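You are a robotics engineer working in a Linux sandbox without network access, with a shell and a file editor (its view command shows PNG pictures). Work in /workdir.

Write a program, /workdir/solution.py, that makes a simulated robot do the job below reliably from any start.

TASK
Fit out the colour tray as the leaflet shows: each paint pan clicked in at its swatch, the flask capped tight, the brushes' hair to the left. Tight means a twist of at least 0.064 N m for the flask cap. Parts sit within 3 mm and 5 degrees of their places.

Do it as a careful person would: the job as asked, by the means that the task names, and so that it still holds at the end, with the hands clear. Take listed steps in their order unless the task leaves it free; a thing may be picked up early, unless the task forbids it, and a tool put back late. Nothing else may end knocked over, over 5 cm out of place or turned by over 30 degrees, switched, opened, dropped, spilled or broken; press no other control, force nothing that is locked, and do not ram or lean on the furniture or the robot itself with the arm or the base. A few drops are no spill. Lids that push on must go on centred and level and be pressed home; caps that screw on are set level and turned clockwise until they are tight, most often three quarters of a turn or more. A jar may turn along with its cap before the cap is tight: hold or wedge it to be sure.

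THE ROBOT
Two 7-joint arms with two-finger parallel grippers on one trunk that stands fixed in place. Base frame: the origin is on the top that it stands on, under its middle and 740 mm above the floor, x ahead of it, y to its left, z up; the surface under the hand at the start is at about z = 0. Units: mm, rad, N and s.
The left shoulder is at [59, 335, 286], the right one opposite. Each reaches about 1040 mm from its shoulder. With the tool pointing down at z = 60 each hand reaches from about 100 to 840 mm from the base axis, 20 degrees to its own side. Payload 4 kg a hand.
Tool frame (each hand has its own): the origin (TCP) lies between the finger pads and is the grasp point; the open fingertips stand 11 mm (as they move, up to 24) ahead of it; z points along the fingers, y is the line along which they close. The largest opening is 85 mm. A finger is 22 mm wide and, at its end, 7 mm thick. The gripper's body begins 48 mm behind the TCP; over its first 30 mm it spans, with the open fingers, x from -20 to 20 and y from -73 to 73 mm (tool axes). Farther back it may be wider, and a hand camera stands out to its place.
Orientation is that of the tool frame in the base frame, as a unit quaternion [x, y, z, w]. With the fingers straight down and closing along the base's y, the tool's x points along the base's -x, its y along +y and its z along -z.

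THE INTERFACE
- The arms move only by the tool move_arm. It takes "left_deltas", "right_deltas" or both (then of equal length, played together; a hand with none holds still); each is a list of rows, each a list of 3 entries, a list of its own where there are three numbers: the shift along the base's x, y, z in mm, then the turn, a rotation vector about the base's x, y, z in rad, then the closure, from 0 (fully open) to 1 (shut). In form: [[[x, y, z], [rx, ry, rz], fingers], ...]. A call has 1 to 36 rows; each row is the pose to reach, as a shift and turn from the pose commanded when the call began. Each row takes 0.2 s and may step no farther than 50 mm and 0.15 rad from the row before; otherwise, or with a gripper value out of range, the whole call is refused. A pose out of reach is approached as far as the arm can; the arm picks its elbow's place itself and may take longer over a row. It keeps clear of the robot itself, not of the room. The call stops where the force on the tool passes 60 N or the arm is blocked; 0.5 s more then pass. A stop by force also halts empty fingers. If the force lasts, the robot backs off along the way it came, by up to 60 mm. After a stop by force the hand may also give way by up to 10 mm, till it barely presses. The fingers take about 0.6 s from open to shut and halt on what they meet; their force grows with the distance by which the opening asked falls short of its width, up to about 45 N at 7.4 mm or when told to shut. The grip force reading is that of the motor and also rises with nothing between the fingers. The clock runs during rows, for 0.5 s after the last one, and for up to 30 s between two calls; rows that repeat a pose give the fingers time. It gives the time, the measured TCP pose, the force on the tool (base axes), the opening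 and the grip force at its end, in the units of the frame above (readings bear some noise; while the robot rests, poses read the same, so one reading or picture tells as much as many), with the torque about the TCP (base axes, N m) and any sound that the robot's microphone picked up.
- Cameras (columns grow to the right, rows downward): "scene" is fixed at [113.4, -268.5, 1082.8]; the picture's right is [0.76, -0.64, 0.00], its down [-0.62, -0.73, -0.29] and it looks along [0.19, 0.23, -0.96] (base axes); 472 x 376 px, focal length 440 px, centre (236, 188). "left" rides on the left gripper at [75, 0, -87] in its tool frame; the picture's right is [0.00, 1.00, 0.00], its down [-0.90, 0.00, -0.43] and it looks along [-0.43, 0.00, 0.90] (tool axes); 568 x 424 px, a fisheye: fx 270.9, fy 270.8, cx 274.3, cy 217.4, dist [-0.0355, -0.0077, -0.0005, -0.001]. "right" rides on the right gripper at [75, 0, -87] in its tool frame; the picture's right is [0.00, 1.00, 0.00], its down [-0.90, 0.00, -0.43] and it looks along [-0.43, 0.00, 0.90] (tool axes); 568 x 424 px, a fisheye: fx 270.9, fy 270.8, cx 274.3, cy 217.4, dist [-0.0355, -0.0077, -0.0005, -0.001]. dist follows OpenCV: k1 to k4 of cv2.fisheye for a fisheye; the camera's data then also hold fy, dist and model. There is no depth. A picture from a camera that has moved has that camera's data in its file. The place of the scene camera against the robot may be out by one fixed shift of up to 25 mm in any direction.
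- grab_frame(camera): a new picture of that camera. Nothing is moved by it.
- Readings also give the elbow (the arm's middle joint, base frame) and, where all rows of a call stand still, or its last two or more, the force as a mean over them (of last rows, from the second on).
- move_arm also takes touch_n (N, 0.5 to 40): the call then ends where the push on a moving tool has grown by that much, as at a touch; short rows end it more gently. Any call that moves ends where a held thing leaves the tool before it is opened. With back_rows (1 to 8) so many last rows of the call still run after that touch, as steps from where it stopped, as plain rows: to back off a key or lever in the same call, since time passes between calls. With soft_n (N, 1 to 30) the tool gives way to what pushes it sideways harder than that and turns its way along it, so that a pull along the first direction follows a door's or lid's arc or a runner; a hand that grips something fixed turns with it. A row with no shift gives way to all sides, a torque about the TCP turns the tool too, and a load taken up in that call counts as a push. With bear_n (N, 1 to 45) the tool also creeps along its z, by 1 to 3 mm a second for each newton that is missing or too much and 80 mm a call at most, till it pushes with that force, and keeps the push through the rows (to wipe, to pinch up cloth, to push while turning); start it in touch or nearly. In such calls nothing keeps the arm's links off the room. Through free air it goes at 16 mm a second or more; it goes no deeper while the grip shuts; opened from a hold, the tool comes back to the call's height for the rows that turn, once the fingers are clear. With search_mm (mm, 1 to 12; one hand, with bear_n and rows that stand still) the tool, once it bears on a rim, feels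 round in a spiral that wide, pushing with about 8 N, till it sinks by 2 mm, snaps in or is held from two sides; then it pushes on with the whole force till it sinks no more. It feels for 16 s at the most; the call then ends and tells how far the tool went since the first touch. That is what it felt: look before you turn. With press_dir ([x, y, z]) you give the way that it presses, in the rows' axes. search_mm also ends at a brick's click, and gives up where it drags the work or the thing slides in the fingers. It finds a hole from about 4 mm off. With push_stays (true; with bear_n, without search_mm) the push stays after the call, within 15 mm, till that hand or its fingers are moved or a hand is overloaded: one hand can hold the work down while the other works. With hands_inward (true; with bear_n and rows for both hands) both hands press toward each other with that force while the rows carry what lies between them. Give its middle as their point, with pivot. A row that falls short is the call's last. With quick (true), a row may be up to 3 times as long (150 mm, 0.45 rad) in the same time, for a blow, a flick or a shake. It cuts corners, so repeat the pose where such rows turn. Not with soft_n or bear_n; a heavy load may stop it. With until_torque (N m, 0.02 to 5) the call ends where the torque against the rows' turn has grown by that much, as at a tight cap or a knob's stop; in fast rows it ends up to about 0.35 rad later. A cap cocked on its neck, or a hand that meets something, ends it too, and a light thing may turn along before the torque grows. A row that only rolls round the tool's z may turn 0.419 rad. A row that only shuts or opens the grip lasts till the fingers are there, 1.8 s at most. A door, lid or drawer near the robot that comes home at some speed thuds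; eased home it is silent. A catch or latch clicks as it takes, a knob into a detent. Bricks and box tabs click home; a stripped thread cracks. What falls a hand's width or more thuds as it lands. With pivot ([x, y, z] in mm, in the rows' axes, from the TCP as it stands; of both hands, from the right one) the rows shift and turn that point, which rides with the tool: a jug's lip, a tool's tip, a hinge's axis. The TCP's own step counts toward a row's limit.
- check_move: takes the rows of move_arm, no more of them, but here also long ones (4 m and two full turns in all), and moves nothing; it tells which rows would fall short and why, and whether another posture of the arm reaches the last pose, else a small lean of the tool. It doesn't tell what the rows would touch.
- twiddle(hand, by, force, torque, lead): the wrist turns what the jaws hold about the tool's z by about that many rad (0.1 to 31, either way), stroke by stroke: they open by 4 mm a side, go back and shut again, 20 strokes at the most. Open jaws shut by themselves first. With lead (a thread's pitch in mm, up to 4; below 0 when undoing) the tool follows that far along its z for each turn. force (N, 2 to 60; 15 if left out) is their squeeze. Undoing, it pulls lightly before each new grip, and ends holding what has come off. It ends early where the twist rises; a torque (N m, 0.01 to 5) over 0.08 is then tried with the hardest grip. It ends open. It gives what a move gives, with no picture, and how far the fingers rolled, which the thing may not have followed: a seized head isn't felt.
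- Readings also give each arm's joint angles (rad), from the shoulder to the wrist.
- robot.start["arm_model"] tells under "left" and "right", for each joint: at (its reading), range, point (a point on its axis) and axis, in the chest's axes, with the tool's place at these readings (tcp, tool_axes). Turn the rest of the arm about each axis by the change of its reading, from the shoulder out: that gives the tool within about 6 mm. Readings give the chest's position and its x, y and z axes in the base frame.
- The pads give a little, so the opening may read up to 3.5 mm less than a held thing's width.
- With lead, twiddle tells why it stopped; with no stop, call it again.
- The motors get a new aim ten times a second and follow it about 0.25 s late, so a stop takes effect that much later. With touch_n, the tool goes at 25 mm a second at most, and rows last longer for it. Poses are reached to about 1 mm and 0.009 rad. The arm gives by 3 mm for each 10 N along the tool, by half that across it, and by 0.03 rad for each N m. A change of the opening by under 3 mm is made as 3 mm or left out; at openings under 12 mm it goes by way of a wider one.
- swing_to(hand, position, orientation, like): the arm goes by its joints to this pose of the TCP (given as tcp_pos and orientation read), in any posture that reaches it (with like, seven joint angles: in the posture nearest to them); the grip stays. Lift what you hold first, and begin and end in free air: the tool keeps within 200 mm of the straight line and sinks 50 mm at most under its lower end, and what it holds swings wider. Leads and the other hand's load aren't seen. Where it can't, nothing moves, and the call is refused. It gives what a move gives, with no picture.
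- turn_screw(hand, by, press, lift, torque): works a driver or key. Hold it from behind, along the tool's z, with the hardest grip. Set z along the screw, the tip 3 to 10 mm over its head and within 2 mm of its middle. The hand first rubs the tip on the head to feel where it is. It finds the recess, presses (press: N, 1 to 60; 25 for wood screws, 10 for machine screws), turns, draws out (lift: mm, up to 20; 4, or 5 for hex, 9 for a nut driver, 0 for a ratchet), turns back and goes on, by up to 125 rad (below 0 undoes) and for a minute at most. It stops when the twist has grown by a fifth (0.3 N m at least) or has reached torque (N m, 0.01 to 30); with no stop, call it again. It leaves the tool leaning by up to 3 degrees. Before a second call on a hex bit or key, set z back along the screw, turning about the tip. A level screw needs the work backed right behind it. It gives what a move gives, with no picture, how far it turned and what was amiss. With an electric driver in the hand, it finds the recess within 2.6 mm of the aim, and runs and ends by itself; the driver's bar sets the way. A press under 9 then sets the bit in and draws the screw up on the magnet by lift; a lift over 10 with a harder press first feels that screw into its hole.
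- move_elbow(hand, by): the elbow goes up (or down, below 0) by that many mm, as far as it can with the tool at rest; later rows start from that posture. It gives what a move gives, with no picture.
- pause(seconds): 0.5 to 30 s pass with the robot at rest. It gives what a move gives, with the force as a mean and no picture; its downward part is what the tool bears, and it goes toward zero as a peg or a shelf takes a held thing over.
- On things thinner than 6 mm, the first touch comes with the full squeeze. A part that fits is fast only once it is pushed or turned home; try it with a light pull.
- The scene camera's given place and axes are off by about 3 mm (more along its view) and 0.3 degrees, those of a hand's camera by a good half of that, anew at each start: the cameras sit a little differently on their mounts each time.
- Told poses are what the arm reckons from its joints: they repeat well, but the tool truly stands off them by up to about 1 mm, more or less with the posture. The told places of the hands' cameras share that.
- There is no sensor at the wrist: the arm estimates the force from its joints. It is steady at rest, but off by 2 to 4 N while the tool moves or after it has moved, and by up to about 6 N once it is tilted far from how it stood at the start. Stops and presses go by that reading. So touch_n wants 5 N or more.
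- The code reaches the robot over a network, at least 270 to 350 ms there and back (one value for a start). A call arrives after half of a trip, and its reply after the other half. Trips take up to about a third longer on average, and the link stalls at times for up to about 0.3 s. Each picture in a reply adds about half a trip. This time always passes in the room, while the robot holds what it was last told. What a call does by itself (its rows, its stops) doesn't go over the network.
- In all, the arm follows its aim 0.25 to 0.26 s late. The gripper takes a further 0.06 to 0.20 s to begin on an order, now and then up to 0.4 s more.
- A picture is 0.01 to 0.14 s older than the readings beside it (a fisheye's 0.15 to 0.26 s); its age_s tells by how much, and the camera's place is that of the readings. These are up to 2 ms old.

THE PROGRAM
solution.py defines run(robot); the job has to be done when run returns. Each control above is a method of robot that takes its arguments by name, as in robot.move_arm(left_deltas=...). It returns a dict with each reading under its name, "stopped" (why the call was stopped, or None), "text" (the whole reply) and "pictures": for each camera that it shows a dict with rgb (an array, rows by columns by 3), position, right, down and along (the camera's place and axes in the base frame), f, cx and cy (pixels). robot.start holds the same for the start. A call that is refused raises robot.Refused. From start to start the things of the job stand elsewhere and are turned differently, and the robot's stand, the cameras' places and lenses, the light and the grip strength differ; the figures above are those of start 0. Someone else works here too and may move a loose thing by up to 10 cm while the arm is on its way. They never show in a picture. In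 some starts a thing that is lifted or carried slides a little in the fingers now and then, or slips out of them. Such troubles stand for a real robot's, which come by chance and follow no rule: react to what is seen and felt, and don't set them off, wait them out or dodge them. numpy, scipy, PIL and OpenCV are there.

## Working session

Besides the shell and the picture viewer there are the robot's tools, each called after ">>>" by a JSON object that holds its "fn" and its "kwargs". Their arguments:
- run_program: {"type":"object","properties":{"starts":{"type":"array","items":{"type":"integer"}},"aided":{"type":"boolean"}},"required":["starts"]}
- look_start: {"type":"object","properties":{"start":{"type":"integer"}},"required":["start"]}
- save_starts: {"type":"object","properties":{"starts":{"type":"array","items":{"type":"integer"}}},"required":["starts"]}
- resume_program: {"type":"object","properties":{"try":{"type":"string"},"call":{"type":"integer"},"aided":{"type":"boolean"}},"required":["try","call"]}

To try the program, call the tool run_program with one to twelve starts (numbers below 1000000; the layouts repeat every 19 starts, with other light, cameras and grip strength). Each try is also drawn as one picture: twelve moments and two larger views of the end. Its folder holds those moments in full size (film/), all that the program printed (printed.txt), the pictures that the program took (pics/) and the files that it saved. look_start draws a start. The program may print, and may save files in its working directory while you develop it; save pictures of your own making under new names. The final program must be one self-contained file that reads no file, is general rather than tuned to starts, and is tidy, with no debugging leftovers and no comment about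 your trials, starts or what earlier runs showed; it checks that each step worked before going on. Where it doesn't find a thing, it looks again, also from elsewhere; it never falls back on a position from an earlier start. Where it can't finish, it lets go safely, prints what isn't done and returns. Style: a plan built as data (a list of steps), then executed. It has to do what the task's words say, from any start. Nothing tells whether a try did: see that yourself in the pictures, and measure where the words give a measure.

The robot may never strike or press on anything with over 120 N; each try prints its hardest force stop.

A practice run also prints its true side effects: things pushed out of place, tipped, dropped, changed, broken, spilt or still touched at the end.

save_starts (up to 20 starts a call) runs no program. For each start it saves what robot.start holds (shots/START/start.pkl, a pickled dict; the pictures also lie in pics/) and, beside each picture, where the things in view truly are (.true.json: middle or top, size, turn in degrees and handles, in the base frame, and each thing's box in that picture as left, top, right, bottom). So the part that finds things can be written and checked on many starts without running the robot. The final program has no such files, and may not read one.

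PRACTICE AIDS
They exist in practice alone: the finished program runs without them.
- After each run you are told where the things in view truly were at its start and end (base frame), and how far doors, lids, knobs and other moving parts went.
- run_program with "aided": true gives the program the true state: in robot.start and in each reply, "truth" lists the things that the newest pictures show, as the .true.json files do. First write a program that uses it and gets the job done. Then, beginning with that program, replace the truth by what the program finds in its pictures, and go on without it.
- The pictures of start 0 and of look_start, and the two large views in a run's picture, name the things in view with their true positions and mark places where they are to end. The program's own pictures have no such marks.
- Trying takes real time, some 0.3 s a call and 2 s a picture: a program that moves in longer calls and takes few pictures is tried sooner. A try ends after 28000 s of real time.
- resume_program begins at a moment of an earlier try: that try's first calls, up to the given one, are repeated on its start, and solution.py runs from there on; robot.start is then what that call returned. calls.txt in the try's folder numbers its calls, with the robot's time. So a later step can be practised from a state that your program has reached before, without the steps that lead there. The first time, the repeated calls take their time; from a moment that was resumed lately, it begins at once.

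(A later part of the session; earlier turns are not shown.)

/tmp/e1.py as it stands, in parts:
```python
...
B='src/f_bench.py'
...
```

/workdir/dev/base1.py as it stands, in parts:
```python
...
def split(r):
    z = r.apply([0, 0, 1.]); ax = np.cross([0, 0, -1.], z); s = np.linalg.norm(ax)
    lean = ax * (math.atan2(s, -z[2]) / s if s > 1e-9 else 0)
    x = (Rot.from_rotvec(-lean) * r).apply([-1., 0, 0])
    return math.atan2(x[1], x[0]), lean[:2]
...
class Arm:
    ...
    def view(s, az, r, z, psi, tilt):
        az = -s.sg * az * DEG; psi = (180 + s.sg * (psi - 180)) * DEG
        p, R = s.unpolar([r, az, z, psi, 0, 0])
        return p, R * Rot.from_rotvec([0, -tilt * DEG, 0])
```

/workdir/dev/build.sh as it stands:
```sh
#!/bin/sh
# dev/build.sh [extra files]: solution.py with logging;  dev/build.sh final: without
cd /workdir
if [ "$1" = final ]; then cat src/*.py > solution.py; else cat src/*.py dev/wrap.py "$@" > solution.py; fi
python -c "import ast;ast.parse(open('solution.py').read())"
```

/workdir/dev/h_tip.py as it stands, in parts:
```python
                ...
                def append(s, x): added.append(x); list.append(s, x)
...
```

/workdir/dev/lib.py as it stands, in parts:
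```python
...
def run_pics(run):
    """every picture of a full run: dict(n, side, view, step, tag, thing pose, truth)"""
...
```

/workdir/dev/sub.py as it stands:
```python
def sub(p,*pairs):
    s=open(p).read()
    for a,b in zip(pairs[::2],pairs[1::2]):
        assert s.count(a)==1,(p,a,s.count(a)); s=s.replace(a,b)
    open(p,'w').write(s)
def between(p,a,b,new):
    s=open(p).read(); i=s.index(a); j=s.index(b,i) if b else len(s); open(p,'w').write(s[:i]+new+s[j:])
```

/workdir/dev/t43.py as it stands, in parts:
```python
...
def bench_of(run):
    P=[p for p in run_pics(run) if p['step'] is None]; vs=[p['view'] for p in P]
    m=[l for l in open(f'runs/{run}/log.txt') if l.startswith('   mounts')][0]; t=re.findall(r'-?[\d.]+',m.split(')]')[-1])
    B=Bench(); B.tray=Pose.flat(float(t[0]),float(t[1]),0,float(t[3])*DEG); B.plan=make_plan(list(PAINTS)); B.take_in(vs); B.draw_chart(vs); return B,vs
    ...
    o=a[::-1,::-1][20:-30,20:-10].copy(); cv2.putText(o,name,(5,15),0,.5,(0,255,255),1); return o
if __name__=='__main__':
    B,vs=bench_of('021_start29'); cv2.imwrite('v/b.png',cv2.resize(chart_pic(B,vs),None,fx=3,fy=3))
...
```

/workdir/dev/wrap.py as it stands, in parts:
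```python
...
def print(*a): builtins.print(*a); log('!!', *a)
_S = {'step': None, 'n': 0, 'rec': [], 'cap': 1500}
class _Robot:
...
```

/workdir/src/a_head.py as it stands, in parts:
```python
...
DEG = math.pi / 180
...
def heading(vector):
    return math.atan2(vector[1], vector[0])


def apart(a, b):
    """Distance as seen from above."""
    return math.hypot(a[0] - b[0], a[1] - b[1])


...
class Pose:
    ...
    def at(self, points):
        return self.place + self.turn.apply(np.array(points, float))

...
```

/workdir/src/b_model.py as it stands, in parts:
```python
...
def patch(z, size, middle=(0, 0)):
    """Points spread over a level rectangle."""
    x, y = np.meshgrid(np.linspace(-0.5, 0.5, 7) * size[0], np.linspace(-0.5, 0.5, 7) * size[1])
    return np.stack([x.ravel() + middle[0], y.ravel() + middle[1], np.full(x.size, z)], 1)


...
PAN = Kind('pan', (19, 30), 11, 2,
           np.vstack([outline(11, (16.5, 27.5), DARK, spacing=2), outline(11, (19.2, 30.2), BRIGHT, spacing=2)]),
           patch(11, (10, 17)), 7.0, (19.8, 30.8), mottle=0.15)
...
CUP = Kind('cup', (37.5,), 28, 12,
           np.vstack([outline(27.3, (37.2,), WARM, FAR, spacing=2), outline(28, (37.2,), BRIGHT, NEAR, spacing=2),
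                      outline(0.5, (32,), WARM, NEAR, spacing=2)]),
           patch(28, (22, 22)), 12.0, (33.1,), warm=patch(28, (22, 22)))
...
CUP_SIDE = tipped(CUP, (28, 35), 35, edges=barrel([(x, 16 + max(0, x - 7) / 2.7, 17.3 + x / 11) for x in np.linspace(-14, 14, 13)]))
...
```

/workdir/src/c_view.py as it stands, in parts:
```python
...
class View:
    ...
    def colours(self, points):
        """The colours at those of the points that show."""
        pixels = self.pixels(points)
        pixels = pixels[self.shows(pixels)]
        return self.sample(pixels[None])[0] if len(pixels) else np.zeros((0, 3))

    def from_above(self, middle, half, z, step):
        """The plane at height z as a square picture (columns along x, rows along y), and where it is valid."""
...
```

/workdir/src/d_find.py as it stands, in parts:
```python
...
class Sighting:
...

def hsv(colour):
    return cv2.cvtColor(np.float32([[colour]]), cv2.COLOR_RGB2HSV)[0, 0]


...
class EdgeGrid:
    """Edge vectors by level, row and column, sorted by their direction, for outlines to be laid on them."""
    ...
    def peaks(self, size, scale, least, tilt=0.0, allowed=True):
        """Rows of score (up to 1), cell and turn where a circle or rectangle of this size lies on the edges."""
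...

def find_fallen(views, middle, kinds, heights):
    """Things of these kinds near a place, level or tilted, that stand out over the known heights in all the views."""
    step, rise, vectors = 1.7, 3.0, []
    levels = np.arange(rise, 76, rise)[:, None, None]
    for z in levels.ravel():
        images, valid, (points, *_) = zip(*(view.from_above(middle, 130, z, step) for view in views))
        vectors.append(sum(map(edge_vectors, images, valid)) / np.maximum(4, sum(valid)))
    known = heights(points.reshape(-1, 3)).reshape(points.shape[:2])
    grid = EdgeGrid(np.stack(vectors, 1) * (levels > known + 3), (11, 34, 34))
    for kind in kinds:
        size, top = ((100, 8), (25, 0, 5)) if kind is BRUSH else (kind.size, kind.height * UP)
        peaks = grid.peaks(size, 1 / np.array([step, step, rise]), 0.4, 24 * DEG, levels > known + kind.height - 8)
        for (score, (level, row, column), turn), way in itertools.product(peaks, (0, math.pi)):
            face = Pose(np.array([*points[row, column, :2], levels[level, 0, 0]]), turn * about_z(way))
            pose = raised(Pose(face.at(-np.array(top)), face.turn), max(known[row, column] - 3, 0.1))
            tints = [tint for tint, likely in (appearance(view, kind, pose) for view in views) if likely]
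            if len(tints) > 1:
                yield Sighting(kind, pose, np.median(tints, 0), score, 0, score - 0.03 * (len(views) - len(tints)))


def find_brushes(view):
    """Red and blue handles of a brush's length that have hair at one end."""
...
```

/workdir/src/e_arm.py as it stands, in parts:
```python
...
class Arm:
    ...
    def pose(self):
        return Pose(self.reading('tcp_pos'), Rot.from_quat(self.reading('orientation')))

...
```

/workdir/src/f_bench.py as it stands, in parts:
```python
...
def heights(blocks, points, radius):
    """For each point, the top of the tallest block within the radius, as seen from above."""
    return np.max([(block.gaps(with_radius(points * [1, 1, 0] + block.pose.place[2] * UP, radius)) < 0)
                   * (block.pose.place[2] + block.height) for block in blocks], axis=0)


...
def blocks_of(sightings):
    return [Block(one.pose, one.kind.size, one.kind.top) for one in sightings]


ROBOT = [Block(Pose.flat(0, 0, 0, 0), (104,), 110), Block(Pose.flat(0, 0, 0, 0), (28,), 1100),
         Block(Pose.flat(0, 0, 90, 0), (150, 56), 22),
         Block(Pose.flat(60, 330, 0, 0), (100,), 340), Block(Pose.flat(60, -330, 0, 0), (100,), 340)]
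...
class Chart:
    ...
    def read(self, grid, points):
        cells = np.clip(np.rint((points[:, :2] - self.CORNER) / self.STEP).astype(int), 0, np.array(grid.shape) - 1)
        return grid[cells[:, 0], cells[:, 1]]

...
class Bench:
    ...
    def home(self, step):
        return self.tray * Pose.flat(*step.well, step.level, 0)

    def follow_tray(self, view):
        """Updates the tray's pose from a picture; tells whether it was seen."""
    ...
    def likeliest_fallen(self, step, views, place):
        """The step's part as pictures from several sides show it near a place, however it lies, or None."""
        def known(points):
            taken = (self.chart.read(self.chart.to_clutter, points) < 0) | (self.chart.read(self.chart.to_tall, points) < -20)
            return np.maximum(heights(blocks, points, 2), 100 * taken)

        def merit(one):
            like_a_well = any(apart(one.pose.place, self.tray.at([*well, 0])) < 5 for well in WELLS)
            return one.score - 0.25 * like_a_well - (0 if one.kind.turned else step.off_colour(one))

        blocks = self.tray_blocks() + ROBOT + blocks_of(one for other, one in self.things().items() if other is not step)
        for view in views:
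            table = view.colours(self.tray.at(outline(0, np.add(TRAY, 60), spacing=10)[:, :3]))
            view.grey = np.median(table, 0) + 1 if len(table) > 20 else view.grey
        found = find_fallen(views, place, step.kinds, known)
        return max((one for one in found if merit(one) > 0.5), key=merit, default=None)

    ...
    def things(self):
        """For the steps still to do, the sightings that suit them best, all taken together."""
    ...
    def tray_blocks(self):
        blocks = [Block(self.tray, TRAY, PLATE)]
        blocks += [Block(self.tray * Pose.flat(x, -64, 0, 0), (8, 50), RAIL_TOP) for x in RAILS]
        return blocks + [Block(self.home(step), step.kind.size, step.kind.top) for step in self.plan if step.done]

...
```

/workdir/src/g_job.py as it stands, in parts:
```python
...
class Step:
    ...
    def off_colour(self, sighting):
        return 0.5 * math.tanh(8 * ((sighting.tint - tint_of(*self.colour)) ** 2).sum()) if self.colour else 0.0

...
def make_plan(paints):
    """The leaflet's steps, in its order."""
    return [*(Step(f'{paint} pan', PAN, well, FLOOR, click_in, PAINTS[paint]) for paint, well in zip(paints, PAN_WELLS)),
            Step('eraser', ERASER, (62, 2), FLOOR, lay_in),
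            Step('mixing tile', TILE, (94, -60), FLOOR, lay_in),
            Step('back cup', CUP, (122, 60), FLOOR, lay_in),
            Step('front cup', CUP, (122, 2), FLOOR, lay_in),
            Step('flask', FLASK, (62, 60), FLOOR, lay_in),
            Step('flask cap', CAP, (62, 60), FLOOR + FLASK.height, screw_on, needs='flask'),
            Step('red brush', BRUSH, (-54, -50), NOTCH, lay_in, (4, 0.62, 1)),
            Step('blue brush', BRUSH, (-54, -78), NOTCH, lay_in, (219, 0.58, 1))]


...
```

View /workdir/v/a.png

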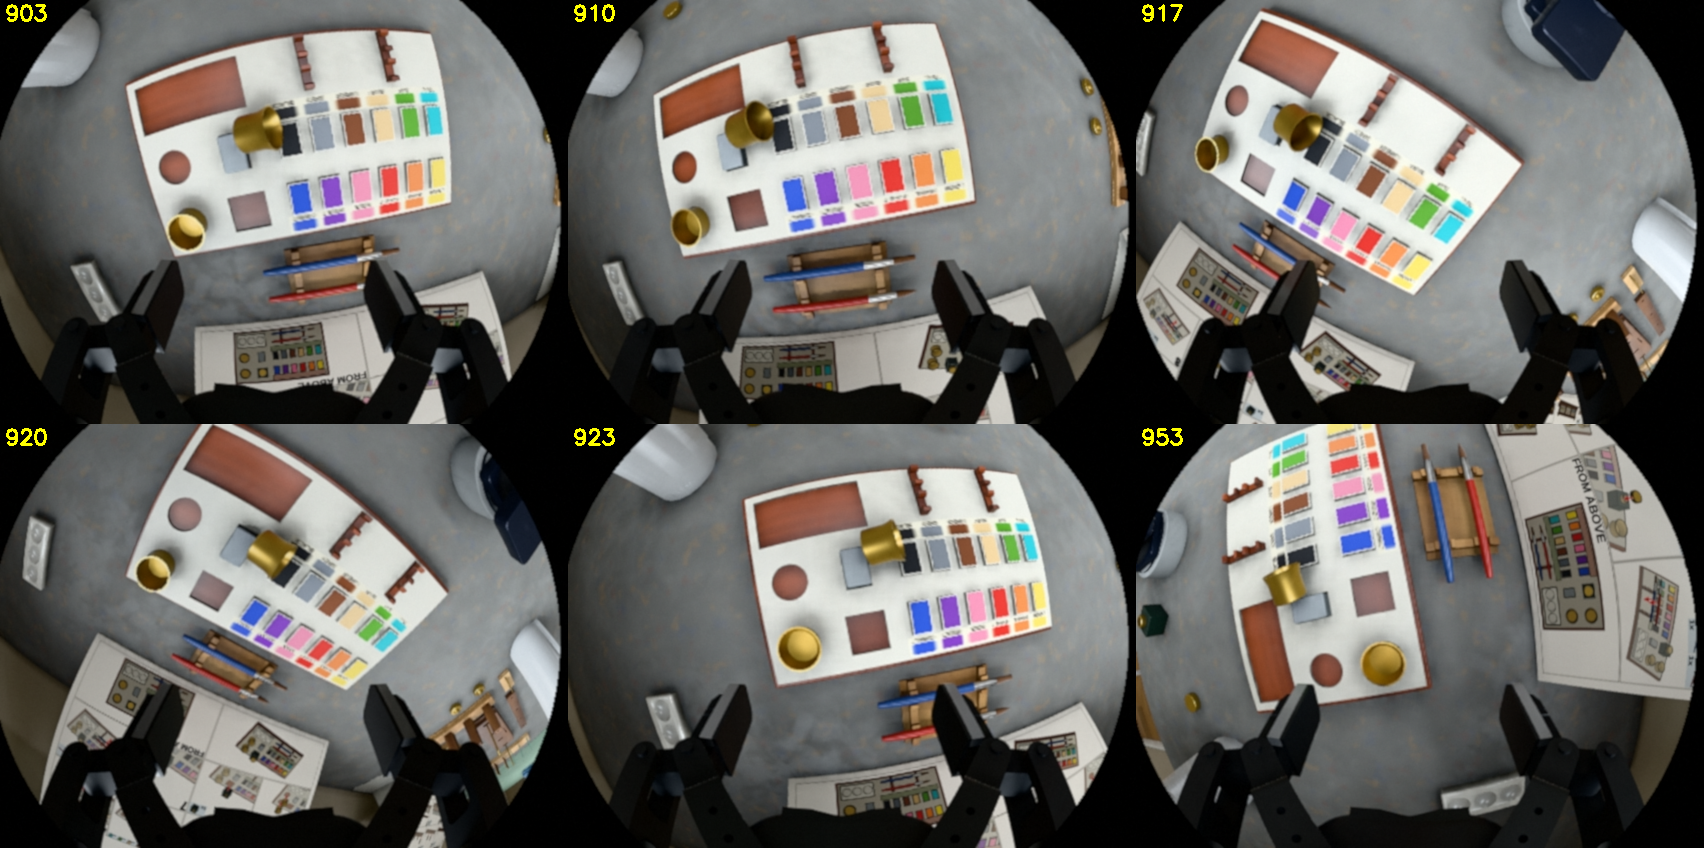

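```bash
cd /workdir && cat > dev/t44.py <<'E'
exec(open('dev/t43.py').read().split("if __name__")[0])
import pickle
run='026_start1057'
P=run_pics(run); B,vs=bench_of(run)
for s in B.plan:
    s.done = s.kind is PAN or s.name in ('eraser','back cup')
step=[s for s in B.plan if s.name=='front cup'][0]
for ns in ((903,910,917,920,923),(926,929,932,935,939)):
    V=[p['view'] for p in P if p['n'] in ns]; B.follow_tray(V[0])
    blocks=B.tray_blocks()+ROBOT
    known=lambda pts: heights(blocks,pts,2)
    import copy
    for one in find_fallen(V,np.array([218.7,-114,0]),step.kinds,known): print(one.kind.size,one.kind.height,one.pose.place,one.pose.yaw/DEG,one.score)
    print('--')
    k=replace(CUP_SIDE,height=17.5)
    step_,rise,vectors=1.7,3.0,[]
    levels=np.arange(rise,76,rise)[:,None,None]
    for z in levels.ravel():
        images,valid,(points,*_)=zip(*(view.from_above(np.array([218.7,-114,0]),130,z,step_) for view in V))
        vectors.append(sum(map(edge_vectors,images,valid))/np.maximum(4,sum(valid)))
    kn=known(points.reshape(-1,3)).reshape(points.shape[:2])
    grid=EdgeGrid(np.stack(vectors,1)*(levels>kn+3),(11,34,34))
    for sc,(l,r,c),t in grid.peaks(k.size,1/np.array([step_,step_,rise]),.25,24*DEG,levels>kn+k.height-8): print('%.2f'%sc,points[r,c,:2],levels[l,0,0],heading(t.apply([1,0,0]))/DEG)
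    ims=[]
    for v in V:
        im,val,pts=v.from_above(np.array([228,-129,0]),70,38,.5); h,s,b=cv2.split(cv2.cvtColor(im/v.grey,cv2.COLOR_RGB2HSV))
        m=(h>33)&(h<60)&(s>.4)
        ims.append(np.vstack([im[...,::-1],np.dstack([m*255]*3)]))
    cv2.imwrite('v/a.png',np.hstack(ims))
E
timeout 500 python dev/t44.py
```

```text
(28, 35) 35 [ 228.1 -128.4   16. ] 171.8181818181818 0.40545454545454546
(28, 35) 35 [ 228.1 -128.4   16. ] -8.18181818181819 0.40545454545454546
(28, 35) 35 [287.6  -0.9  16. ] 89.99999999999999 0.40045454545454545
(28, 35) 35 [287.6  -0.9  16. ] -90.00000000000001 0.40045454545454545
(33,) 28 [ 241.7 -203.2   16. ] 0.0 0.3844
(33,) 28 [ 241.7 -203.2   16. ] 180.0 0.3844
(33,) 28 [ 291.  -201.5   39. ] 0.0 0.418
(33,) 28 [ 291.  -201.5   39. ] 180.0 0.418
(33,) 28 [ 228.1 -131.8   16. ] 0.0 0.428
(33,) 28 [ 228.1 -131.8   16. ] 180.0 0.428
--
0.26 [ 221.3 -215.1] 30.0 0.0
0.32 [ 185.6 -211.7] 33.0 89.99999999999999
0.37 [ 246.8 -208.3] 30.0 89.99999999999999
0.37 [ 296.1 -204.9] 54.0 0.0
0.33 [ 282.5 -198.1] 33.0 147.27272727272725
0.29 [ 187.3 -194.7] 51.0 0.0
0.28 [ 265.5 -181.1] 30.0 130.9090909090909
0.26 [ 241.7 -179.4] 30.0 89.99999999999999
0.26 [ 243.4 -157.3] 42.0 106.36363636363636
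0.60 [ 296.1 -150.5] 30.0 0.0
0.34 [ 182.2 -148.8] 30.0 90.0
0.34 [ 185.6 -148.8] 30.0 90.0
0.43 [ 228.1 -128.4] 42.0 171.8181818181818
0.35 [ 187.3 -119.9] 30.0 90.0
0.26 [ 316.5 -108. ] 30.0 0.0
0.32 [ 223.  -102.9] 66.0 0.0
0.43 [ 291.  -101.2] 36.0 90.0
0.31 [168.6 -99.5] 30.0 89.99999999999999
0.45 [234.9 -80.8] 36.0 90.0
0.51 [291.  -79.1] 36.0 89.99999999999999
0.30 [314.8 -75.7] 30.0 0.0
0.27 [165.2 -72.3] 30.0 89.99999999999999
0.46 [236.6 -53.6] 39.0 89.99999999999999
0.29 [163.5 -51.9] 30.0 0.0
0.50 [291.  -51.9] 36.0 89.99999999999999
0.31 [314.8 -46.8] 30.0 0.0
0.30 [166.9 -24.7] 30.0 89.99999999999999
0.46 [236.6 -23. ] 36.0 90.0
0.54 [289.3 -23. ] 39.0 90.0
0.28 [187.3  -2.6] 66.0 0.0
0.45 [236.6   0.8] 39.0 89.99999999999999
0.44 [291.    0.8] 42.0 89.99999999999999
0.26 [160.1   7.6] 30.0 0.0
(37.5,) 28 [ 285.9 -198.1   16. ] 0.0 0.3408
(37.5,) 28 [ 285.9 -198.1   16. ] 180.0 0.3408
(28, 35) 35 [287.6  -0.9  16. ] 89.99999999999999 0.3745454545454545
(28, 35) 35 [287.6  -0.9  16. ] -90.00000000000001 0.3745454545454545
(33,) 28 [ 241.7 -203.2   16. ] 0.0 0.35719999999999996
(33,) 28 [ 241.7 -203.2   16. ] 180.0 0.35719999999999996
(33,) 28 [ 289.3 -198.1   39. ] 0.0 0.4176
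(33,) 28 [ 289.3 -198.1   39. ] 180.0 0.4176
(33,) 28 [ 228.1  -123.81   16.42] 0.0 0.4244
(33,) 28 [ 228.1  -123.81   16.42] 180.0 0.4244
--
0.32 [ 185.6 -211.7] 33.0 89.99999999999999
0.37 [ 246.8 -208.3] 30.0 89.99999999999999
0.35 [ 296.1 -204.9] 54.0 0.0
0.33 [ 284.2 -198.1] 33.0 147.27272727272725
0.28 [ 185.6 -194.7] 48.0 0.0
0.27 [ 263.8 -182.8] 30.0 139.0909090909091
0.27 [ 243.4 -157.3] 42.0 106.36363636363636
0.61 [ 294.4 -150.5] 30.0 0.0
0.34 [ 182.2 -148.8] 30.0 90.0
0.26 [ 326.7 -138.6] 57.0 0.0
0.43 [ 228.1 -128.4] 45.0 171.8181818181818
0.34 [ 173.7 -119.9] 30.0 89.99999999999999
0.34 [ 185.6 -119.9] 30.0 90.0
0.26 [ 314.8 -108. ] 30.0 0.0
0.30 [ 163.5 -104.6] 30.0 0.0
0.31 [ 223.  -102.9] 66.0 0.0
0.43 [ 291.  -101.2] 36.0 90.0
0.26 [187.3 -85.9] 30.0 89.99999999999999
0.43 [234.9 -80.8] 36.0 90.0
0.47 [291.  -80.8] 36.0 90.0
0.31 [314.8 -74. ] 30.0 0.0
0.27 [183.9 -53.6] 60.0 0.0
0.45 [234.9 -53.6] 36.0 90.0
0.30 [163.5 -51.9] 30.0 0.0
0.50 [289.3 -50.2] 39.0 90.0
0.31 [314.8 -46.8] 30.0 0.0
0.32 [166.9 -24.7] 30.0 89.99999999999999
0.47 [236.6 -23. ] 36.0 90.0
0.58 [289.3 -23. ] 36.0 90.0
0.26 [313.1 -19.6] 30.0 0.0
0.27 [165.2  -9.4] 33.0 98.18181818181817
0.28 [187.3  -2.6] 66.0 0.0
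0.25 [216.2  -0.9] 69.0 81.81818181818183
0.43 [234.9   0.8] 39.0 89.99999999999999
0.45 [285.9   0.8] 39.0 89.99999999999999
0.34 [163.5   4.2] 30.0 89.99999999999999[ WARN:0@21.751] global loadsave.cpp:1063 imwrite_ Unsupported depth image for selected encoder is fallbacked to CV_8U.
```

View /workdir/v/a.png

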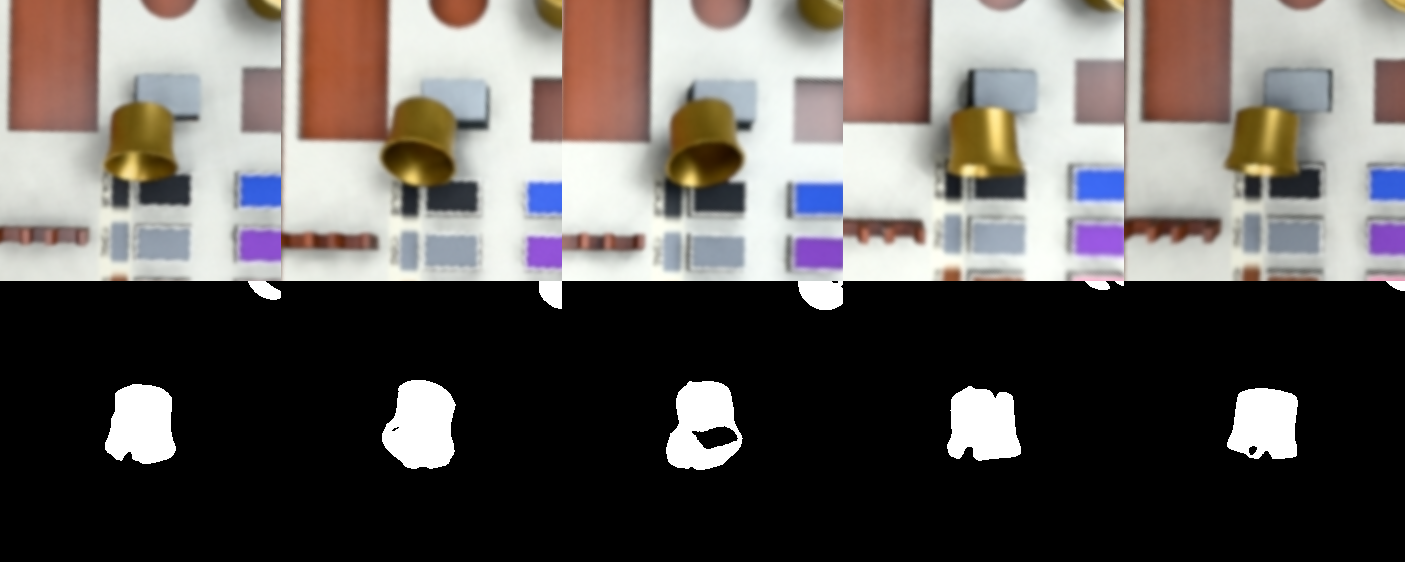

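```bash
cd /workdir && python - <<'E'
exec(open('dev/sub.py').read())
sub('src/d_find.py', '''def hsv(colour):
    return cv2.cvtColor(np.float32([[colour]]), cv2.COLOR_RGB2HSV)[0, 0]
''', '''def hsv(colours):
    """Hue (degrees), saturation and brightness of a colour, or of each in a list."""
    return cv2.cvtColor(np.float32(colours).reshape(1, -1, 3), cv2.COLOR_RGB2HSV).reshape(np.shape(colours)).T
''', '''def find_fallen(''', '''def brass_share(views, kind, pose):
    """How much of the room that a thing would take up is brass, in all the views together."""
    points = pose.at(patch(kind.height / 2, (0.7 * kind.size[0], 0.7 * kind.size[-1])))
    hue, saturation, _ = hsv(np.vstack([np.ones(3)] + [view.colours(points) / view.grey for view in views]))
    return np.mean((33 < hue) & (hue < 60) & (saturation > 0.4))


def find_fallen(''',
"peaks = grid.peaks(size, 1 / np.array([step, step, rise]), 0.4, 24 * DEG, levels > known + kind.height - 8)",
"peaks = grid.peaks(size, 1 / np.array([step, step, rise]), 0.3, 24 * DEG, levels > known + kind.height - 8)",
'''            if len(tints) > 1:
                yield Sighting(''', '''            if kind.name in ('cup', 'cap'):
                bonus = max(0.0, brass_share(views, kind, pose) - 0.7)
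            if len(tints) > 1:
                yield Sighting(''')
sub('src/d_find.py', '''            if kind.name in ('cup', 'cap'):
                bonus = max(0.0, brass_share(views, kind, pose) - 0.7)
            if len(tints) > 1:
                yield Sighting(kind, pose, np.median(tints, 0), score, 0, score - 0.03 * (len(views) - len(tints)))
''','''            if len(tints) > 1:
                brass = max(0.0, brass_share(views, kind, pose) - 0.7) if kind.name in ('cup', 'cap') else 0.0
                worth = score + brass - 0.03 * (len(views) - len(tints))
                yield Sighting(kind, pose, np.median(tints, 0), score, 0, worth)
''')
E
cat > dev/t44.py <<'E'
exec(open('dev/t43.py').read().split("if __name__")[0])
run='026_start1057'
P=run_pics(run); B,vs=bench_of(run)
for s in B.plan:
    s.done = s.kind is PAN or s.name in ('eraser','back cup')
for name in ('front cup','flask cap'):
  step=[s for s in B.plan if s.name==name][0]
  for ns in ((903,910,917,920,923),(926,929,932,935,939),(942,945,948,953,956)):
    V=[p['view'] for p in P if p['n'] in ns]; B.follow_tray(V[0]); t=time.time()
    o=B.likeliest_fallen(step,V,np.array([218.7,-114,0])); print(name,'BEST',o and (o.kind.size,o.kind.height,o.pose.place,o.pose.yaw/DEG,o.score),time.time()-t)
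    blocks=B.tray_blocks()+ROBOT
    known=lambda pts: heights(blocks,pts,2)
    for one in sorted(find_fallen(V,np.array([218.7,-114,0]),step.kinds,known),key=lambda o:-o.score)[:12:2]: print('  ',one.kind.size,one.kind.height,one.pose.place,'%.0f %.2f %.2f'%(one.pose.yaw/DEG,one.share,one.score))
E
timeout 550 python dev/t44.py
```

```text
front cup BEST ((28, 35), 35, array([ 228.1, -128.4,   16. ]), 171.8181818181818, np.float64(0.668869179600887)) 3.808525800704956
   (28, 35) 35 [ 228.1 -128.4   16. ] 172 0.41 0.67
   (33,) 28 [ 228.1 -131.8   16. ] 0 0.43 0.66
   (37.5,) 28 [ 233.2 -130.1   16. ] 0 0.34 0.49
   (33,) 28 [ 291.  -201.5   39. ] 0 0.42 0.42
   (28, 35) 35 [287.6  -0.9  16. ] 90 0.40 0.40
   (33,) 28 [ 241.7 -203.2   16. ] 0 0.44 0.35
front cup BEST ((33,), 28, array([ 228.1 , -123.81,   16.42]), 0.0, np.float64(0.6552943089430895)) 3.6201696395874023
   (33,) 28 [ 228.1  -123.81   16.42] 0 0.42 0.66
   (28, 35) 35 [ 228.1 -128.4   16. ] 172 0.38 0.64
   (37.5,) 28 [ 228.1 -128.4   20. ] 0 0.35 0.59
   (33,) 28 [ 289.3 -198.1   39. ] 0 0.42 0.42
   (28, 35) 35 [287.6  -0.9  16. ] 90 0.40 0.40
   (33,) 28 [287.6  -10.59  16.42] 0 0.35 0.35
front cup BEST None 3.5632355213165283
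   (28, 35) 35 [ 224.06 -119.25   18.79] 98 0.34 0.47
   (33,) 28 [ 316.5 -196.4   39. ] 0 0.39 0.36
   (37.5,) 28 [ 314.8 -198.1   39. ] 0 0.41 0.35
   (33,) 28 [ 258.7 -203.2   16. ] 0 0.38 0.35
   (28, 35) 35 [302.9  -0.9  16. ] 90 0.36 0.33
   (28, 35) 35 [267.84 -43.4   22.03] 90 0.36 0.30
flask cap BEST ((25.5,), 13, array([ 297.8 , -208.49,   42.12]), 0.0, np.float64(0.790962962962963)) 2.8282086849212646
   (25.5,) 13 [ 297.8  -208.49   42.12] 0 0.53 0.79
   (13, 25.5) 25.5 [ 219.6 -131.8   16.5] 0 0.50 0.73
   (25.5,) 13 [ 229.8 -135.2   32. ] 0 0.44 0.72
   (13, 25.5) 25.5 [ 234.9 -133.5   19.5] 0 0.45 0.71
   (25.5,) 13 [ 229.8 -135.2   32. ] 0 0.44 0.63
   (25.5,) 13 [240.  -48.5  22. ] 0 0.46 0.46
flask cap BEST ((25.5,), 13, array([ 296.1, -206.6,   39. ]), 0.0, np.float64(0.803209756097561)) 2.580264091491699
   (25.5,) 13 [ 296.1 -206.6   39. ] 0 0.53 0.80
   (13, 25.5) 25.5 [ 219.6 -131.8   19.5] 0 0.49 0.74
   (25.5,) 13 [ 229.8 -135.2   35. ] 0 0.44 0.73
   (13, 25.5) 25.5 [ 234.9 -133.5   19.5] 0 0.47 0.71
   (25.5,) 13 [ 243.4 -206.6   16. ] 0 0.74 0.65
   (25.5,) 13 [ 243.4 -206.6   16. ] 0 0.74 0.65
flask cap BEST ((25.5,), 13, array([ 250.2, -208.3,   16. ]), 0.0, np.float64(0.746)) 3.5078399181365967
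   (25.5,) 13 [ 250.2 -208.3   16. ] 0 0.78 0.75
   (25.5,) 13 [ 306.3  -208.49   42.12] 0 0.47 0.74
   (13, 25.5) 25.5 [ 223.  -133.5   22.5] 13 0.44 0.70
   (25.5,) 13 [ 250.2 -208.3   16. ] 0 0.78 0.69
   (25.5,) 13 [ 231.5 -135.2   32. ] 0 0.36 0.59
   (13, 25.5) 25.5 [250.2 -46.8  22.5] 90 0.55 0.46
```

```bash
cd /workdir && python - <<'E'
exec(open('dev/sub.py').read())
sub('src/f_bench.py', '''            return one.score - 0.25 * like_a_well - (0 if one.kind.turned else step.off_colour(one))
''','''            like_a_cup = any(apart(one.pose.place, cup) < 22 for cup in cups)
            return one.score - 0.25 * like_a_well - like_a_cup - (0 if one.kind.turned else step.off_colour(one))
''','''        blocks = self.tray_blocks() + ROBOT + blocks_of(one for other, one in self.things().items() if other is not step)
''','''        others = [one for other, one in self.things().items() if other is not step]
        blocks = self.tray_blocks() + ROBOT + blocks_of(others)
        cups = [self.home(other).place for other in self.plan if other.done and other.kind is CUP]
''')
E
cat dev/t19.py | head -50; dev/build.sh; cat dev/sum.py
```

```text
exec(open('dev/lib.py').read())
cv2.setNumThreads(1)
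class Fake:
    def __init__(s):
        s.start={}
        for side,y,q in (('left',278,0),('right',-278,0)):
            s.start.update({side+'_tcp_pos':[355,y,240],side+'_orientation':tool_turn(math.pi,0).as_quat(),side+'_joint angles':[0]*7,side+'_gripper_width':85,side+'_elbow':[200,330*np.sign(y),680]})
    def put(s,**kw):
        side=[k for k in kw if k.endswith('_deltas')][0].split('_')[0]; d,r,g=kw[side+'_deltas'][-1]; st=s.start
        st[side+'_tcp_pos']=np.array(st[side+'_tcp_pos'])+d; st[side+'_orientation']=(Rot.from_rotvec(r)*Rot.from_quat(st[side+'_orientation'])).as_quat()
        st[side+'_gripper_width']=85*(1-g)
        A=Arm(s,side); st[side+'_joint angles']=[0]*6+[A.outward*(math.pi-A.polar(A.pose)[3])]; st['stopped']=None; st['text']=''; s.rows+=len(kw[side+'_deltas'])+4
        return st
    rows=0
    move_arm=put
    def check_move(s,**kw): return {'text':''}
    def move_elbow(s,**kw): return s.start
_f=Arm.follow
def follow(A,route,opening=None):
    r=max(B.risk(A,p,hand_balls(p,opening or A.opening)) for p in route)
    if r>2.5:
        p=max(route,key=lambda p:B.risk(A,p,hand_balls(p,opening or A.opening))); b=np.vstack([hand_balls(p,opening or A.opening),A.other_balls(p)])
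        g=[k.gaps(b).min() for k in ROBOT+parked(-A.outward)]
        out.append('RISK%.1f@%s rob%d:%d tall%d clut%d skew%d'%(r,p.place.astype(int),np.argmin(g),min(g),*[x.min() for x in B.chart.gaps(b)],A.skew(p)/DEG))
    _f(A,route,opening)
Arm.follow=follow
_r=Arm.route
def route(A,g,h,vias=()):
    if len(vias): out.append('via')
    return _r(A,g,h,vias)
Arm.route=route
for n in map(int,sys.argv[1:]):
    vs,tray=views_of(n); F=Fake(); J=Job(F); B=J.bench; B.tray=tray; B.plan=make_plan(B.read_swatches(vs)); t0=time.process_time(); B.take_in(vs); B.draw_chart(vs); J.arm=J.arms[1]
    out=[]; t1=time.process_time()
    for step in B.plan:
        for k in range(4):
            th=B.things().get(step)
            if th is None: out.append(step.name+' MISSING'); break
            try: hold,direct,rt=J.choose(step,th,[],DETOUR*(k+1))
            except Mishap as m: out.append(f'{step.name} {m}'); break
            A=J.arm; tool=th.pose*hold.tool; aw=B.awkwardness(A,tool,hold.opening,B.blocks(but=th)); A.follow(rt,hold.opening); A.move([tool],hold.width); B.forget(th); J.hold=hold; J.held=hold.tool.inverse(); J.taken=th
            tag='%s%s(%d,%d)%s'%(step.name[:6],'?' if th.doubtful else '',*th.pose.place[:2],A.side[0])+(' %d°'%(-hold.lean/DEG) if hold.lean else '')+(' aw%.1f'%aw if aw>1.5 else '')
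            if direct:
                c=J.ranked(J.ways_home(A,step,B.blocks()),A,step,hold,A.pose)[0][0]; J.carry_over_well(step); step.done=True; J.hold=None
                if aw>1.5 or c>6 or th.doubtful or k or (A.side=='right')==(step.kind is PAN): out.append(tag+(' home%.1f'%c if c>6 else ''))
                break
            J.set_down(step); out.append(tag+'->(%d,%d)'%tuple(B.sightings[-1].pose.place[:2]))
    print(n,'%.0fs+%.0fs rows %d'%(t1-t0,time.process_time()-t1,F.rows),' | '.join(out),flush=True)
import sys,re,glob
for pat in sys.argv[1:]:
  for d in sorted(glob.glob('/workdir/runs/'+pat+'*')):
    L=open(d+'/log.txt').read().split('\n'); out=[]; t=0; cur=None; things=0
    for l in L:
        g=re.match(r'#(\d+) ([\d.]+) ([lr]) ',l)
        if g: t=float(g[2]); n=g[1]
        if l.startswith('== '):
            if cur: out.append('%s %ds%s'%(cur[0],t-cur[1],cur[2]))
            cur=[l[3:].split(' cpu')[0].replace(' pan',''),t,'']
            if not out: out.append('survey %ds'%t)
        if l.startswith('   things'):
            things+=1
            if things==1: out0=[x for x in l[10:].split(' MISSING')[0].split('; ') if '?' in x]+[l.split('MISSING')[1].strip()]
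            elif cur: cur[2]+=' look'
        if cur is None:
            if l.startswith('!!'): out.append(l)
            continue
        if l.startswith('   take'): w=l.split(); cur[2]+=' '+w[-6][0]+('' if w[-1]=='direct' else '>'+w[-2])
        if 'search_mm' in l: cur[2]+=' S'
        elif 'bear_n' in l: cur[2]+=' P'
        if l.startswith('   seat'): w=l.split(); cur[2]+=' %s%s'%('' if w[1]=='True' else 'FAIL#%s:'%n,w[3])
        if l.startswith('   fallen'): cur[2]+=' F'+('-' if l.endswith('None') else '')
        if ' swing_to' in l: cur[2]+=' UNTW'
        if 'leant' in l: cur[2]+=' LEANT#'+n
        if l.startswith('   twist'): cur[2]+=' T'+l.split()[1]
        if l.startswith('   held'):
            m=re.findall(r'\[[^]]*\]',l)
            if m[0]!=m[1]: cur[2]+=' slid#%s%s'%(n,m[1])
        if l.startswith('!!'): cur[2]+=' !#%s %s!'%(n,l.split(': ',1)[-1][:70])
        if 'heard' in l and 'snap' not in l: cur[2]+=' #%s %s'%(n,re.search(r'heard[^\']*',l)[0])
        if g and re.search(r'stopped in',l) and 'touch' not in l.split('stopped in')[1] and 'search_mm' not in l: cur[2]+=' STOP#%s %s'%(n,l.split('hand): ')[-1][:40])
    out.append('%s %ds%s'%(cur[0],t-cur[1],cur[2]))
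    print(d.split('/')[-1],out0,' | '.join(out),'|',L[-2])
```

```bash
cd /workdir && ls runs | tr '\n' ' '; sed -i "s/'cap': 1500/'cap': 1800/" dev/wrap.py; dev/build.sh; timeout 500 python dev/t19.py 12 2 2>&1 | cut -c1-1500
```

```text
002_start18 003_start18 004_start4 005_start12 005_start2 006_start12 006_start2 007_start0 007_start1 007_start3 007_start4 007_start5 007_start6 007_start7 007_start8 007_start9 008_start10 008_start11 008_start13 008_start14 008_start15 008_start16 008_start17 008_start18 009_start4 010_start0 011_start0 012_start1 012_start4 013_start1 013_start4 014_start4 015_start0 015_start4 016_start12 016_start5 017_start24 017_start31 018_start4 018_start7 019_start23 019_start26 020_start4 020_start9 021_start22 021_start29 025_start29 026_start1033 026_start1057 027_start1057 12 12s+39s rows 1409 via | via | orange(0,216)l 23°->(400,300) | orange(400,300)l | pink p(168,124)r | via | via | RISK7.0@[154 210 110] rob6:-1 tall154 clut63 skew0 | RISK7.0@[154 210  76] rob6:-1 tall149 clut43 skew0 | teal p(154,210)r aw7.0 | grey p(28,120)l 42°->(240,120) | grey p(240,120)l | mixing(132,-493)r 36°->(280,160) | mixing(280,160)l | via | via | front (484,-340)r 8°->(360,120) | front (360,120)l | RISK3.0@[ 43 -65 168] rob1:1 tall481 clut349 skew0 | via | flask(-26,-105)r aw2.1 | via | via | flask (20,-231)r 29°->(340,-380) | flask (340,-380)r
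2 10s+17s rows 1096 via | RISK17.0@[299 626  52] rob3:241 tall-13 clut-33 skew0 | via | RISK10.5@[299 626  69] rob3:242 tall1 clut-32 skew0 | orange?(299,626)l aw22.1 | RISK12.3@[429 538  52] rob3:260 tall-18 clut1 skew0 | RISK11.5@[429 538  69] rob3:261 tall-18 clut4 skew0 | purple(429,538)l aw14.7 | blue p(103,165)r aw2.5 | teal p(235,454)l 16°->(320,440) | teal p(320,440)l | buff p(184,341)l 29°->(320,420) | buff p(320,420)l | grey p?(134,403)l 29°->(320,420) | via | grey p?(320,420)l | eraser(410,-105)l | flask (119,-157)l | red br(523,118)l | blue b(486,117)l
```

>>> {"fn": "run_program", "kwargs": {"starts": [2016,2026]}}

```text
start 2016: the program ran to its end; ended at 614 s after 318 calls; force stops 0; side effects: none; picture: runs/028_start2016/film.png
truly, at the start (base frame, mm): colour tray middle [338.0, 114.0, 17.0], turned -94.0 degrees; square water flask middle [220.0, -94.0, 26.0], turned -175.0 degrees; brass dipper cup middle [312.0, -259.0, 14.0], turned -109.0 degrees; brass dipper cup middle [349.0, -145.0, 14.0], turned -39.0 degrees; putty eraser middle [411.0, -106.0, 8.0], turned -143.0 degrees; china mixing tile middle [487.0, -261.0, 8.0], turned -59.0 degrees; red pocket brush middle [519.0, 120.0, 16.0], turned -90.0 degrees; blue pocket brush middle [482.0, 120.0, 16.0], turned -90.0 degrees; yellow paint pan middle [486.0, 278.0, 6.0], turned 42.0 degrees; orange paint pan middle [66.0, 448.0, 6.0], turned 3.0 degrees; red paint pan middle [363.0, 393.0, 6.0], turned -101.0 degrees; pink paint pan middle [314.0, 396.0, 6.0], turned -97.0 degrees; purple paint pan middle [429.0, 540.0, 6.0], turned 88.0 degrees; blue paint pan middle [103.0, 166.0, 6.0], turned -2.0 degrees; teal paint pan middle [235.0, 455.0, 6.0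], turned 157.0 degrees; green paint pan middle [424.0, 318.0, 6.0], turned -104.0 degrees
truly, at the end (base frame, mm): colour tray middle [333.0, 116.0, 17.0], turned -93.0 degrees; square water flask middle [391.0, 51.0, 40.0], turned 175.0 degrees; brass dipper cup middle [330.0, -6.0, 28.0], turned -89.0 degrees; brass dipper cup middle [388.0, -8.0, 28.0], turned 4.0 degrees; putty eraser middle [333.0, 54.0, 22.0], turned -93.0 degrees; china mixing tile middle [270.0, 24.0, 22.0], turned -93.0 degrees; red pocket brush middle [286.0, 171.0, 29.0], turned -93.0 degrees; blue pocket brush middle [257.0, 172.0, 29.0], turned -93.0 degrees; yellow paint pan middle [394.0, 245.0, 20.0], turned -93.0 degrees; orange paint pan middle [393.0, 216.0, 20.0], turned -92.0 degrees; red paint pan middle [392.0, 187.0, 20.0], turned -93.0 degrees; pink paint pan middle [390.0, 158.0, 20.0], turned -92.0 degrees; purple paint pan middle [389.0, 129.0, 20.0], turned 87.0 degrees; blue paint pan middle [388.0, 100.0, 20.0], turned -93.0 degrees; teal paint pan middle [340.0, 247.0, 20.0], turned 88.0 degrees; green paint pan middle [339.0, 219.0, 20.0], turned -92.0 degrees

start 2026: the program ran to its end; ended at 863 s after 430 calls; force stops 0; side effects: none; picture: runs/028_start2026/film.png
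truly, at the start (base frame, mm): colour tray middle [242.0, -96.0, 17.0], turned -90.0 degrees; square water flask middle [-27.0, -106.0, 26.0], turned -45.0 degrees; brass dipper cup middle [301.0, -319.0, 14.0], turned -92.0 degrees; brass dipper cup middle [484.0, -338.0, 14.0], turned 24.0 degrees; putty eraser middle [407.0, -242.0, 8.0], turned 77.0 degrees; china mixing tile middle [132.0, -494.0, 8.0], turned 26.0 degrees; red pocket brush middle [410.0, -80.0, 16.0], turned -91.0 degrees; blue pocket brush middle [373.0, -79.0, 16.0], turned -91.0 degrees; yellow paint pan middle [374.0, 81.0, 6.0], turned 103.0 degrees; orange paint pan middle [-1.0, 218.0, 6.0], turned 139.0 degrees; red paint pan middle [276.0, 189.0, 6.0], turned -80.0 degrees; pink paint pan middle [169.0, 126.0, 6.0], turned -143.0 degrees; purple paint pan middle [447.0, 249.0, 6.0], turned -59.0 degrees; blue paint pan middle [99.0, 82.0, 6.0], turned 108.0 degrees; teal paint pan middle [155.0, 211.0, 6.0], turned 28.0 degrees; green paint pan middle [361.0, 203.0, 6.0], turned 70.0 degrees
truly, at the end (base frame, mm): colour tray middle [238.0, -93.0, 17.0], turned -89.0 degrees; square water flask middle [299.0, -155.0, 40.0], turned -91.0 degrees; brass dipper cup middle [300.0, -215.0, 28.0], turned 89.0 degrees; brass dipper cup middle [242.0, -216.0, 28.0], turned -155.0 degrees; putty eraser middle [241.0, -155.0, 22.0], turned -89.0 degrees; china mixing tile middle [180.0, -188.0, 22.0], turned -89.0 degrees; red pocket brush middle [187.0, -40.0, 29.0], turned -89.0 degrees; blue pocket brush middle [159.0, -41.0, 29.0], turned -89.0 degrees; yellow paint pan middle [291.0, 39.0, 20.0], turned 91.0 degrees; orange paint pan middle [292.0, 10.0, 20.0], turned -89.0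 degrees; red paint pan middle [292.0, -19.0, 20.0], turned -89.0 degrees; pink paint pan middle [293.0, -48.0, 20.0], turned 91.0 degrees; purple paint pan middle [293.0, -77.0, 20.0], turned -89.0 degrees; blue paint pan middle [294.0, -106.0, 20.0], turned 91.0 degrees; teal paint pan middle [237.0, 39.0, 20.0], turned -89.0 degrees; green paint pan middle [238.0, 10.0, 20.0], turned -89.0 degrees
blue pan: it slipped out of the fingers
umber pan: it is not where it was seen
```

```bash
cd /workdir; python dev/sum.py 028
```

```text
028_start2016 ['[]'] survey 62s | yellow 28s l 1.0 | orange 49s l>-30 l S 5.0 | red 34s l S 0.9 | pink 17s l 1.2 | purple 36s l>-16 l 1.1 | blue 25s r 1.3 | teal 35s l>-16 l -0.0 | green 16s l 1.1 | buff 33s l>-30 l 1.0 | umber 18s l 1.1 | grey 35s l>-30 l -0.1 | black 18s l 0.8 | eraser 15s l 0.1 | mixing tile 22s r 0.2 | back cup 15s r -0.2 | front cup 17s r 0.2 | flask 17s r -0.0 | flask cap 74s l T0.240 3.4 | red brush 16s l -0.9 | blue brush 22s l -1.0 | cpu 42
028_start2026 ['flask -26,-106 q76/1?', '[]'] survey 59s | yellow 27s l 2.4 | orange 43s l>-23 l 1.6 | red 17s l 1.1 | pink 24s r 0.1 | purple 23s l 1.2 | blue 115s l STOP#116 the held thing left the tool  q [ 65  37 !#116 it slipped out of the fingers! look F l>0 look F l S 4.5 | teal 29s r S 4.4 | green 23s r 1.9 | buff 23s r -0.1 | umber 65s r !#213 it is not where it was seen! look F l 1.1 | grey 42s l>-42 l 1.3 | black 18s l 1.2 | eraser 33s r S 0.1 | mixing tile 55s r>-42 l 0.0 | back cup 30s r 0.1 | front cup 54s r>0 l -0.1 | flask 31s r 0.0 | flask cap 102s r>-30 r T0.260 3.2 | red brush 17s r -0.7 | blue brush 23s r -0.7 | cpu 88
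```

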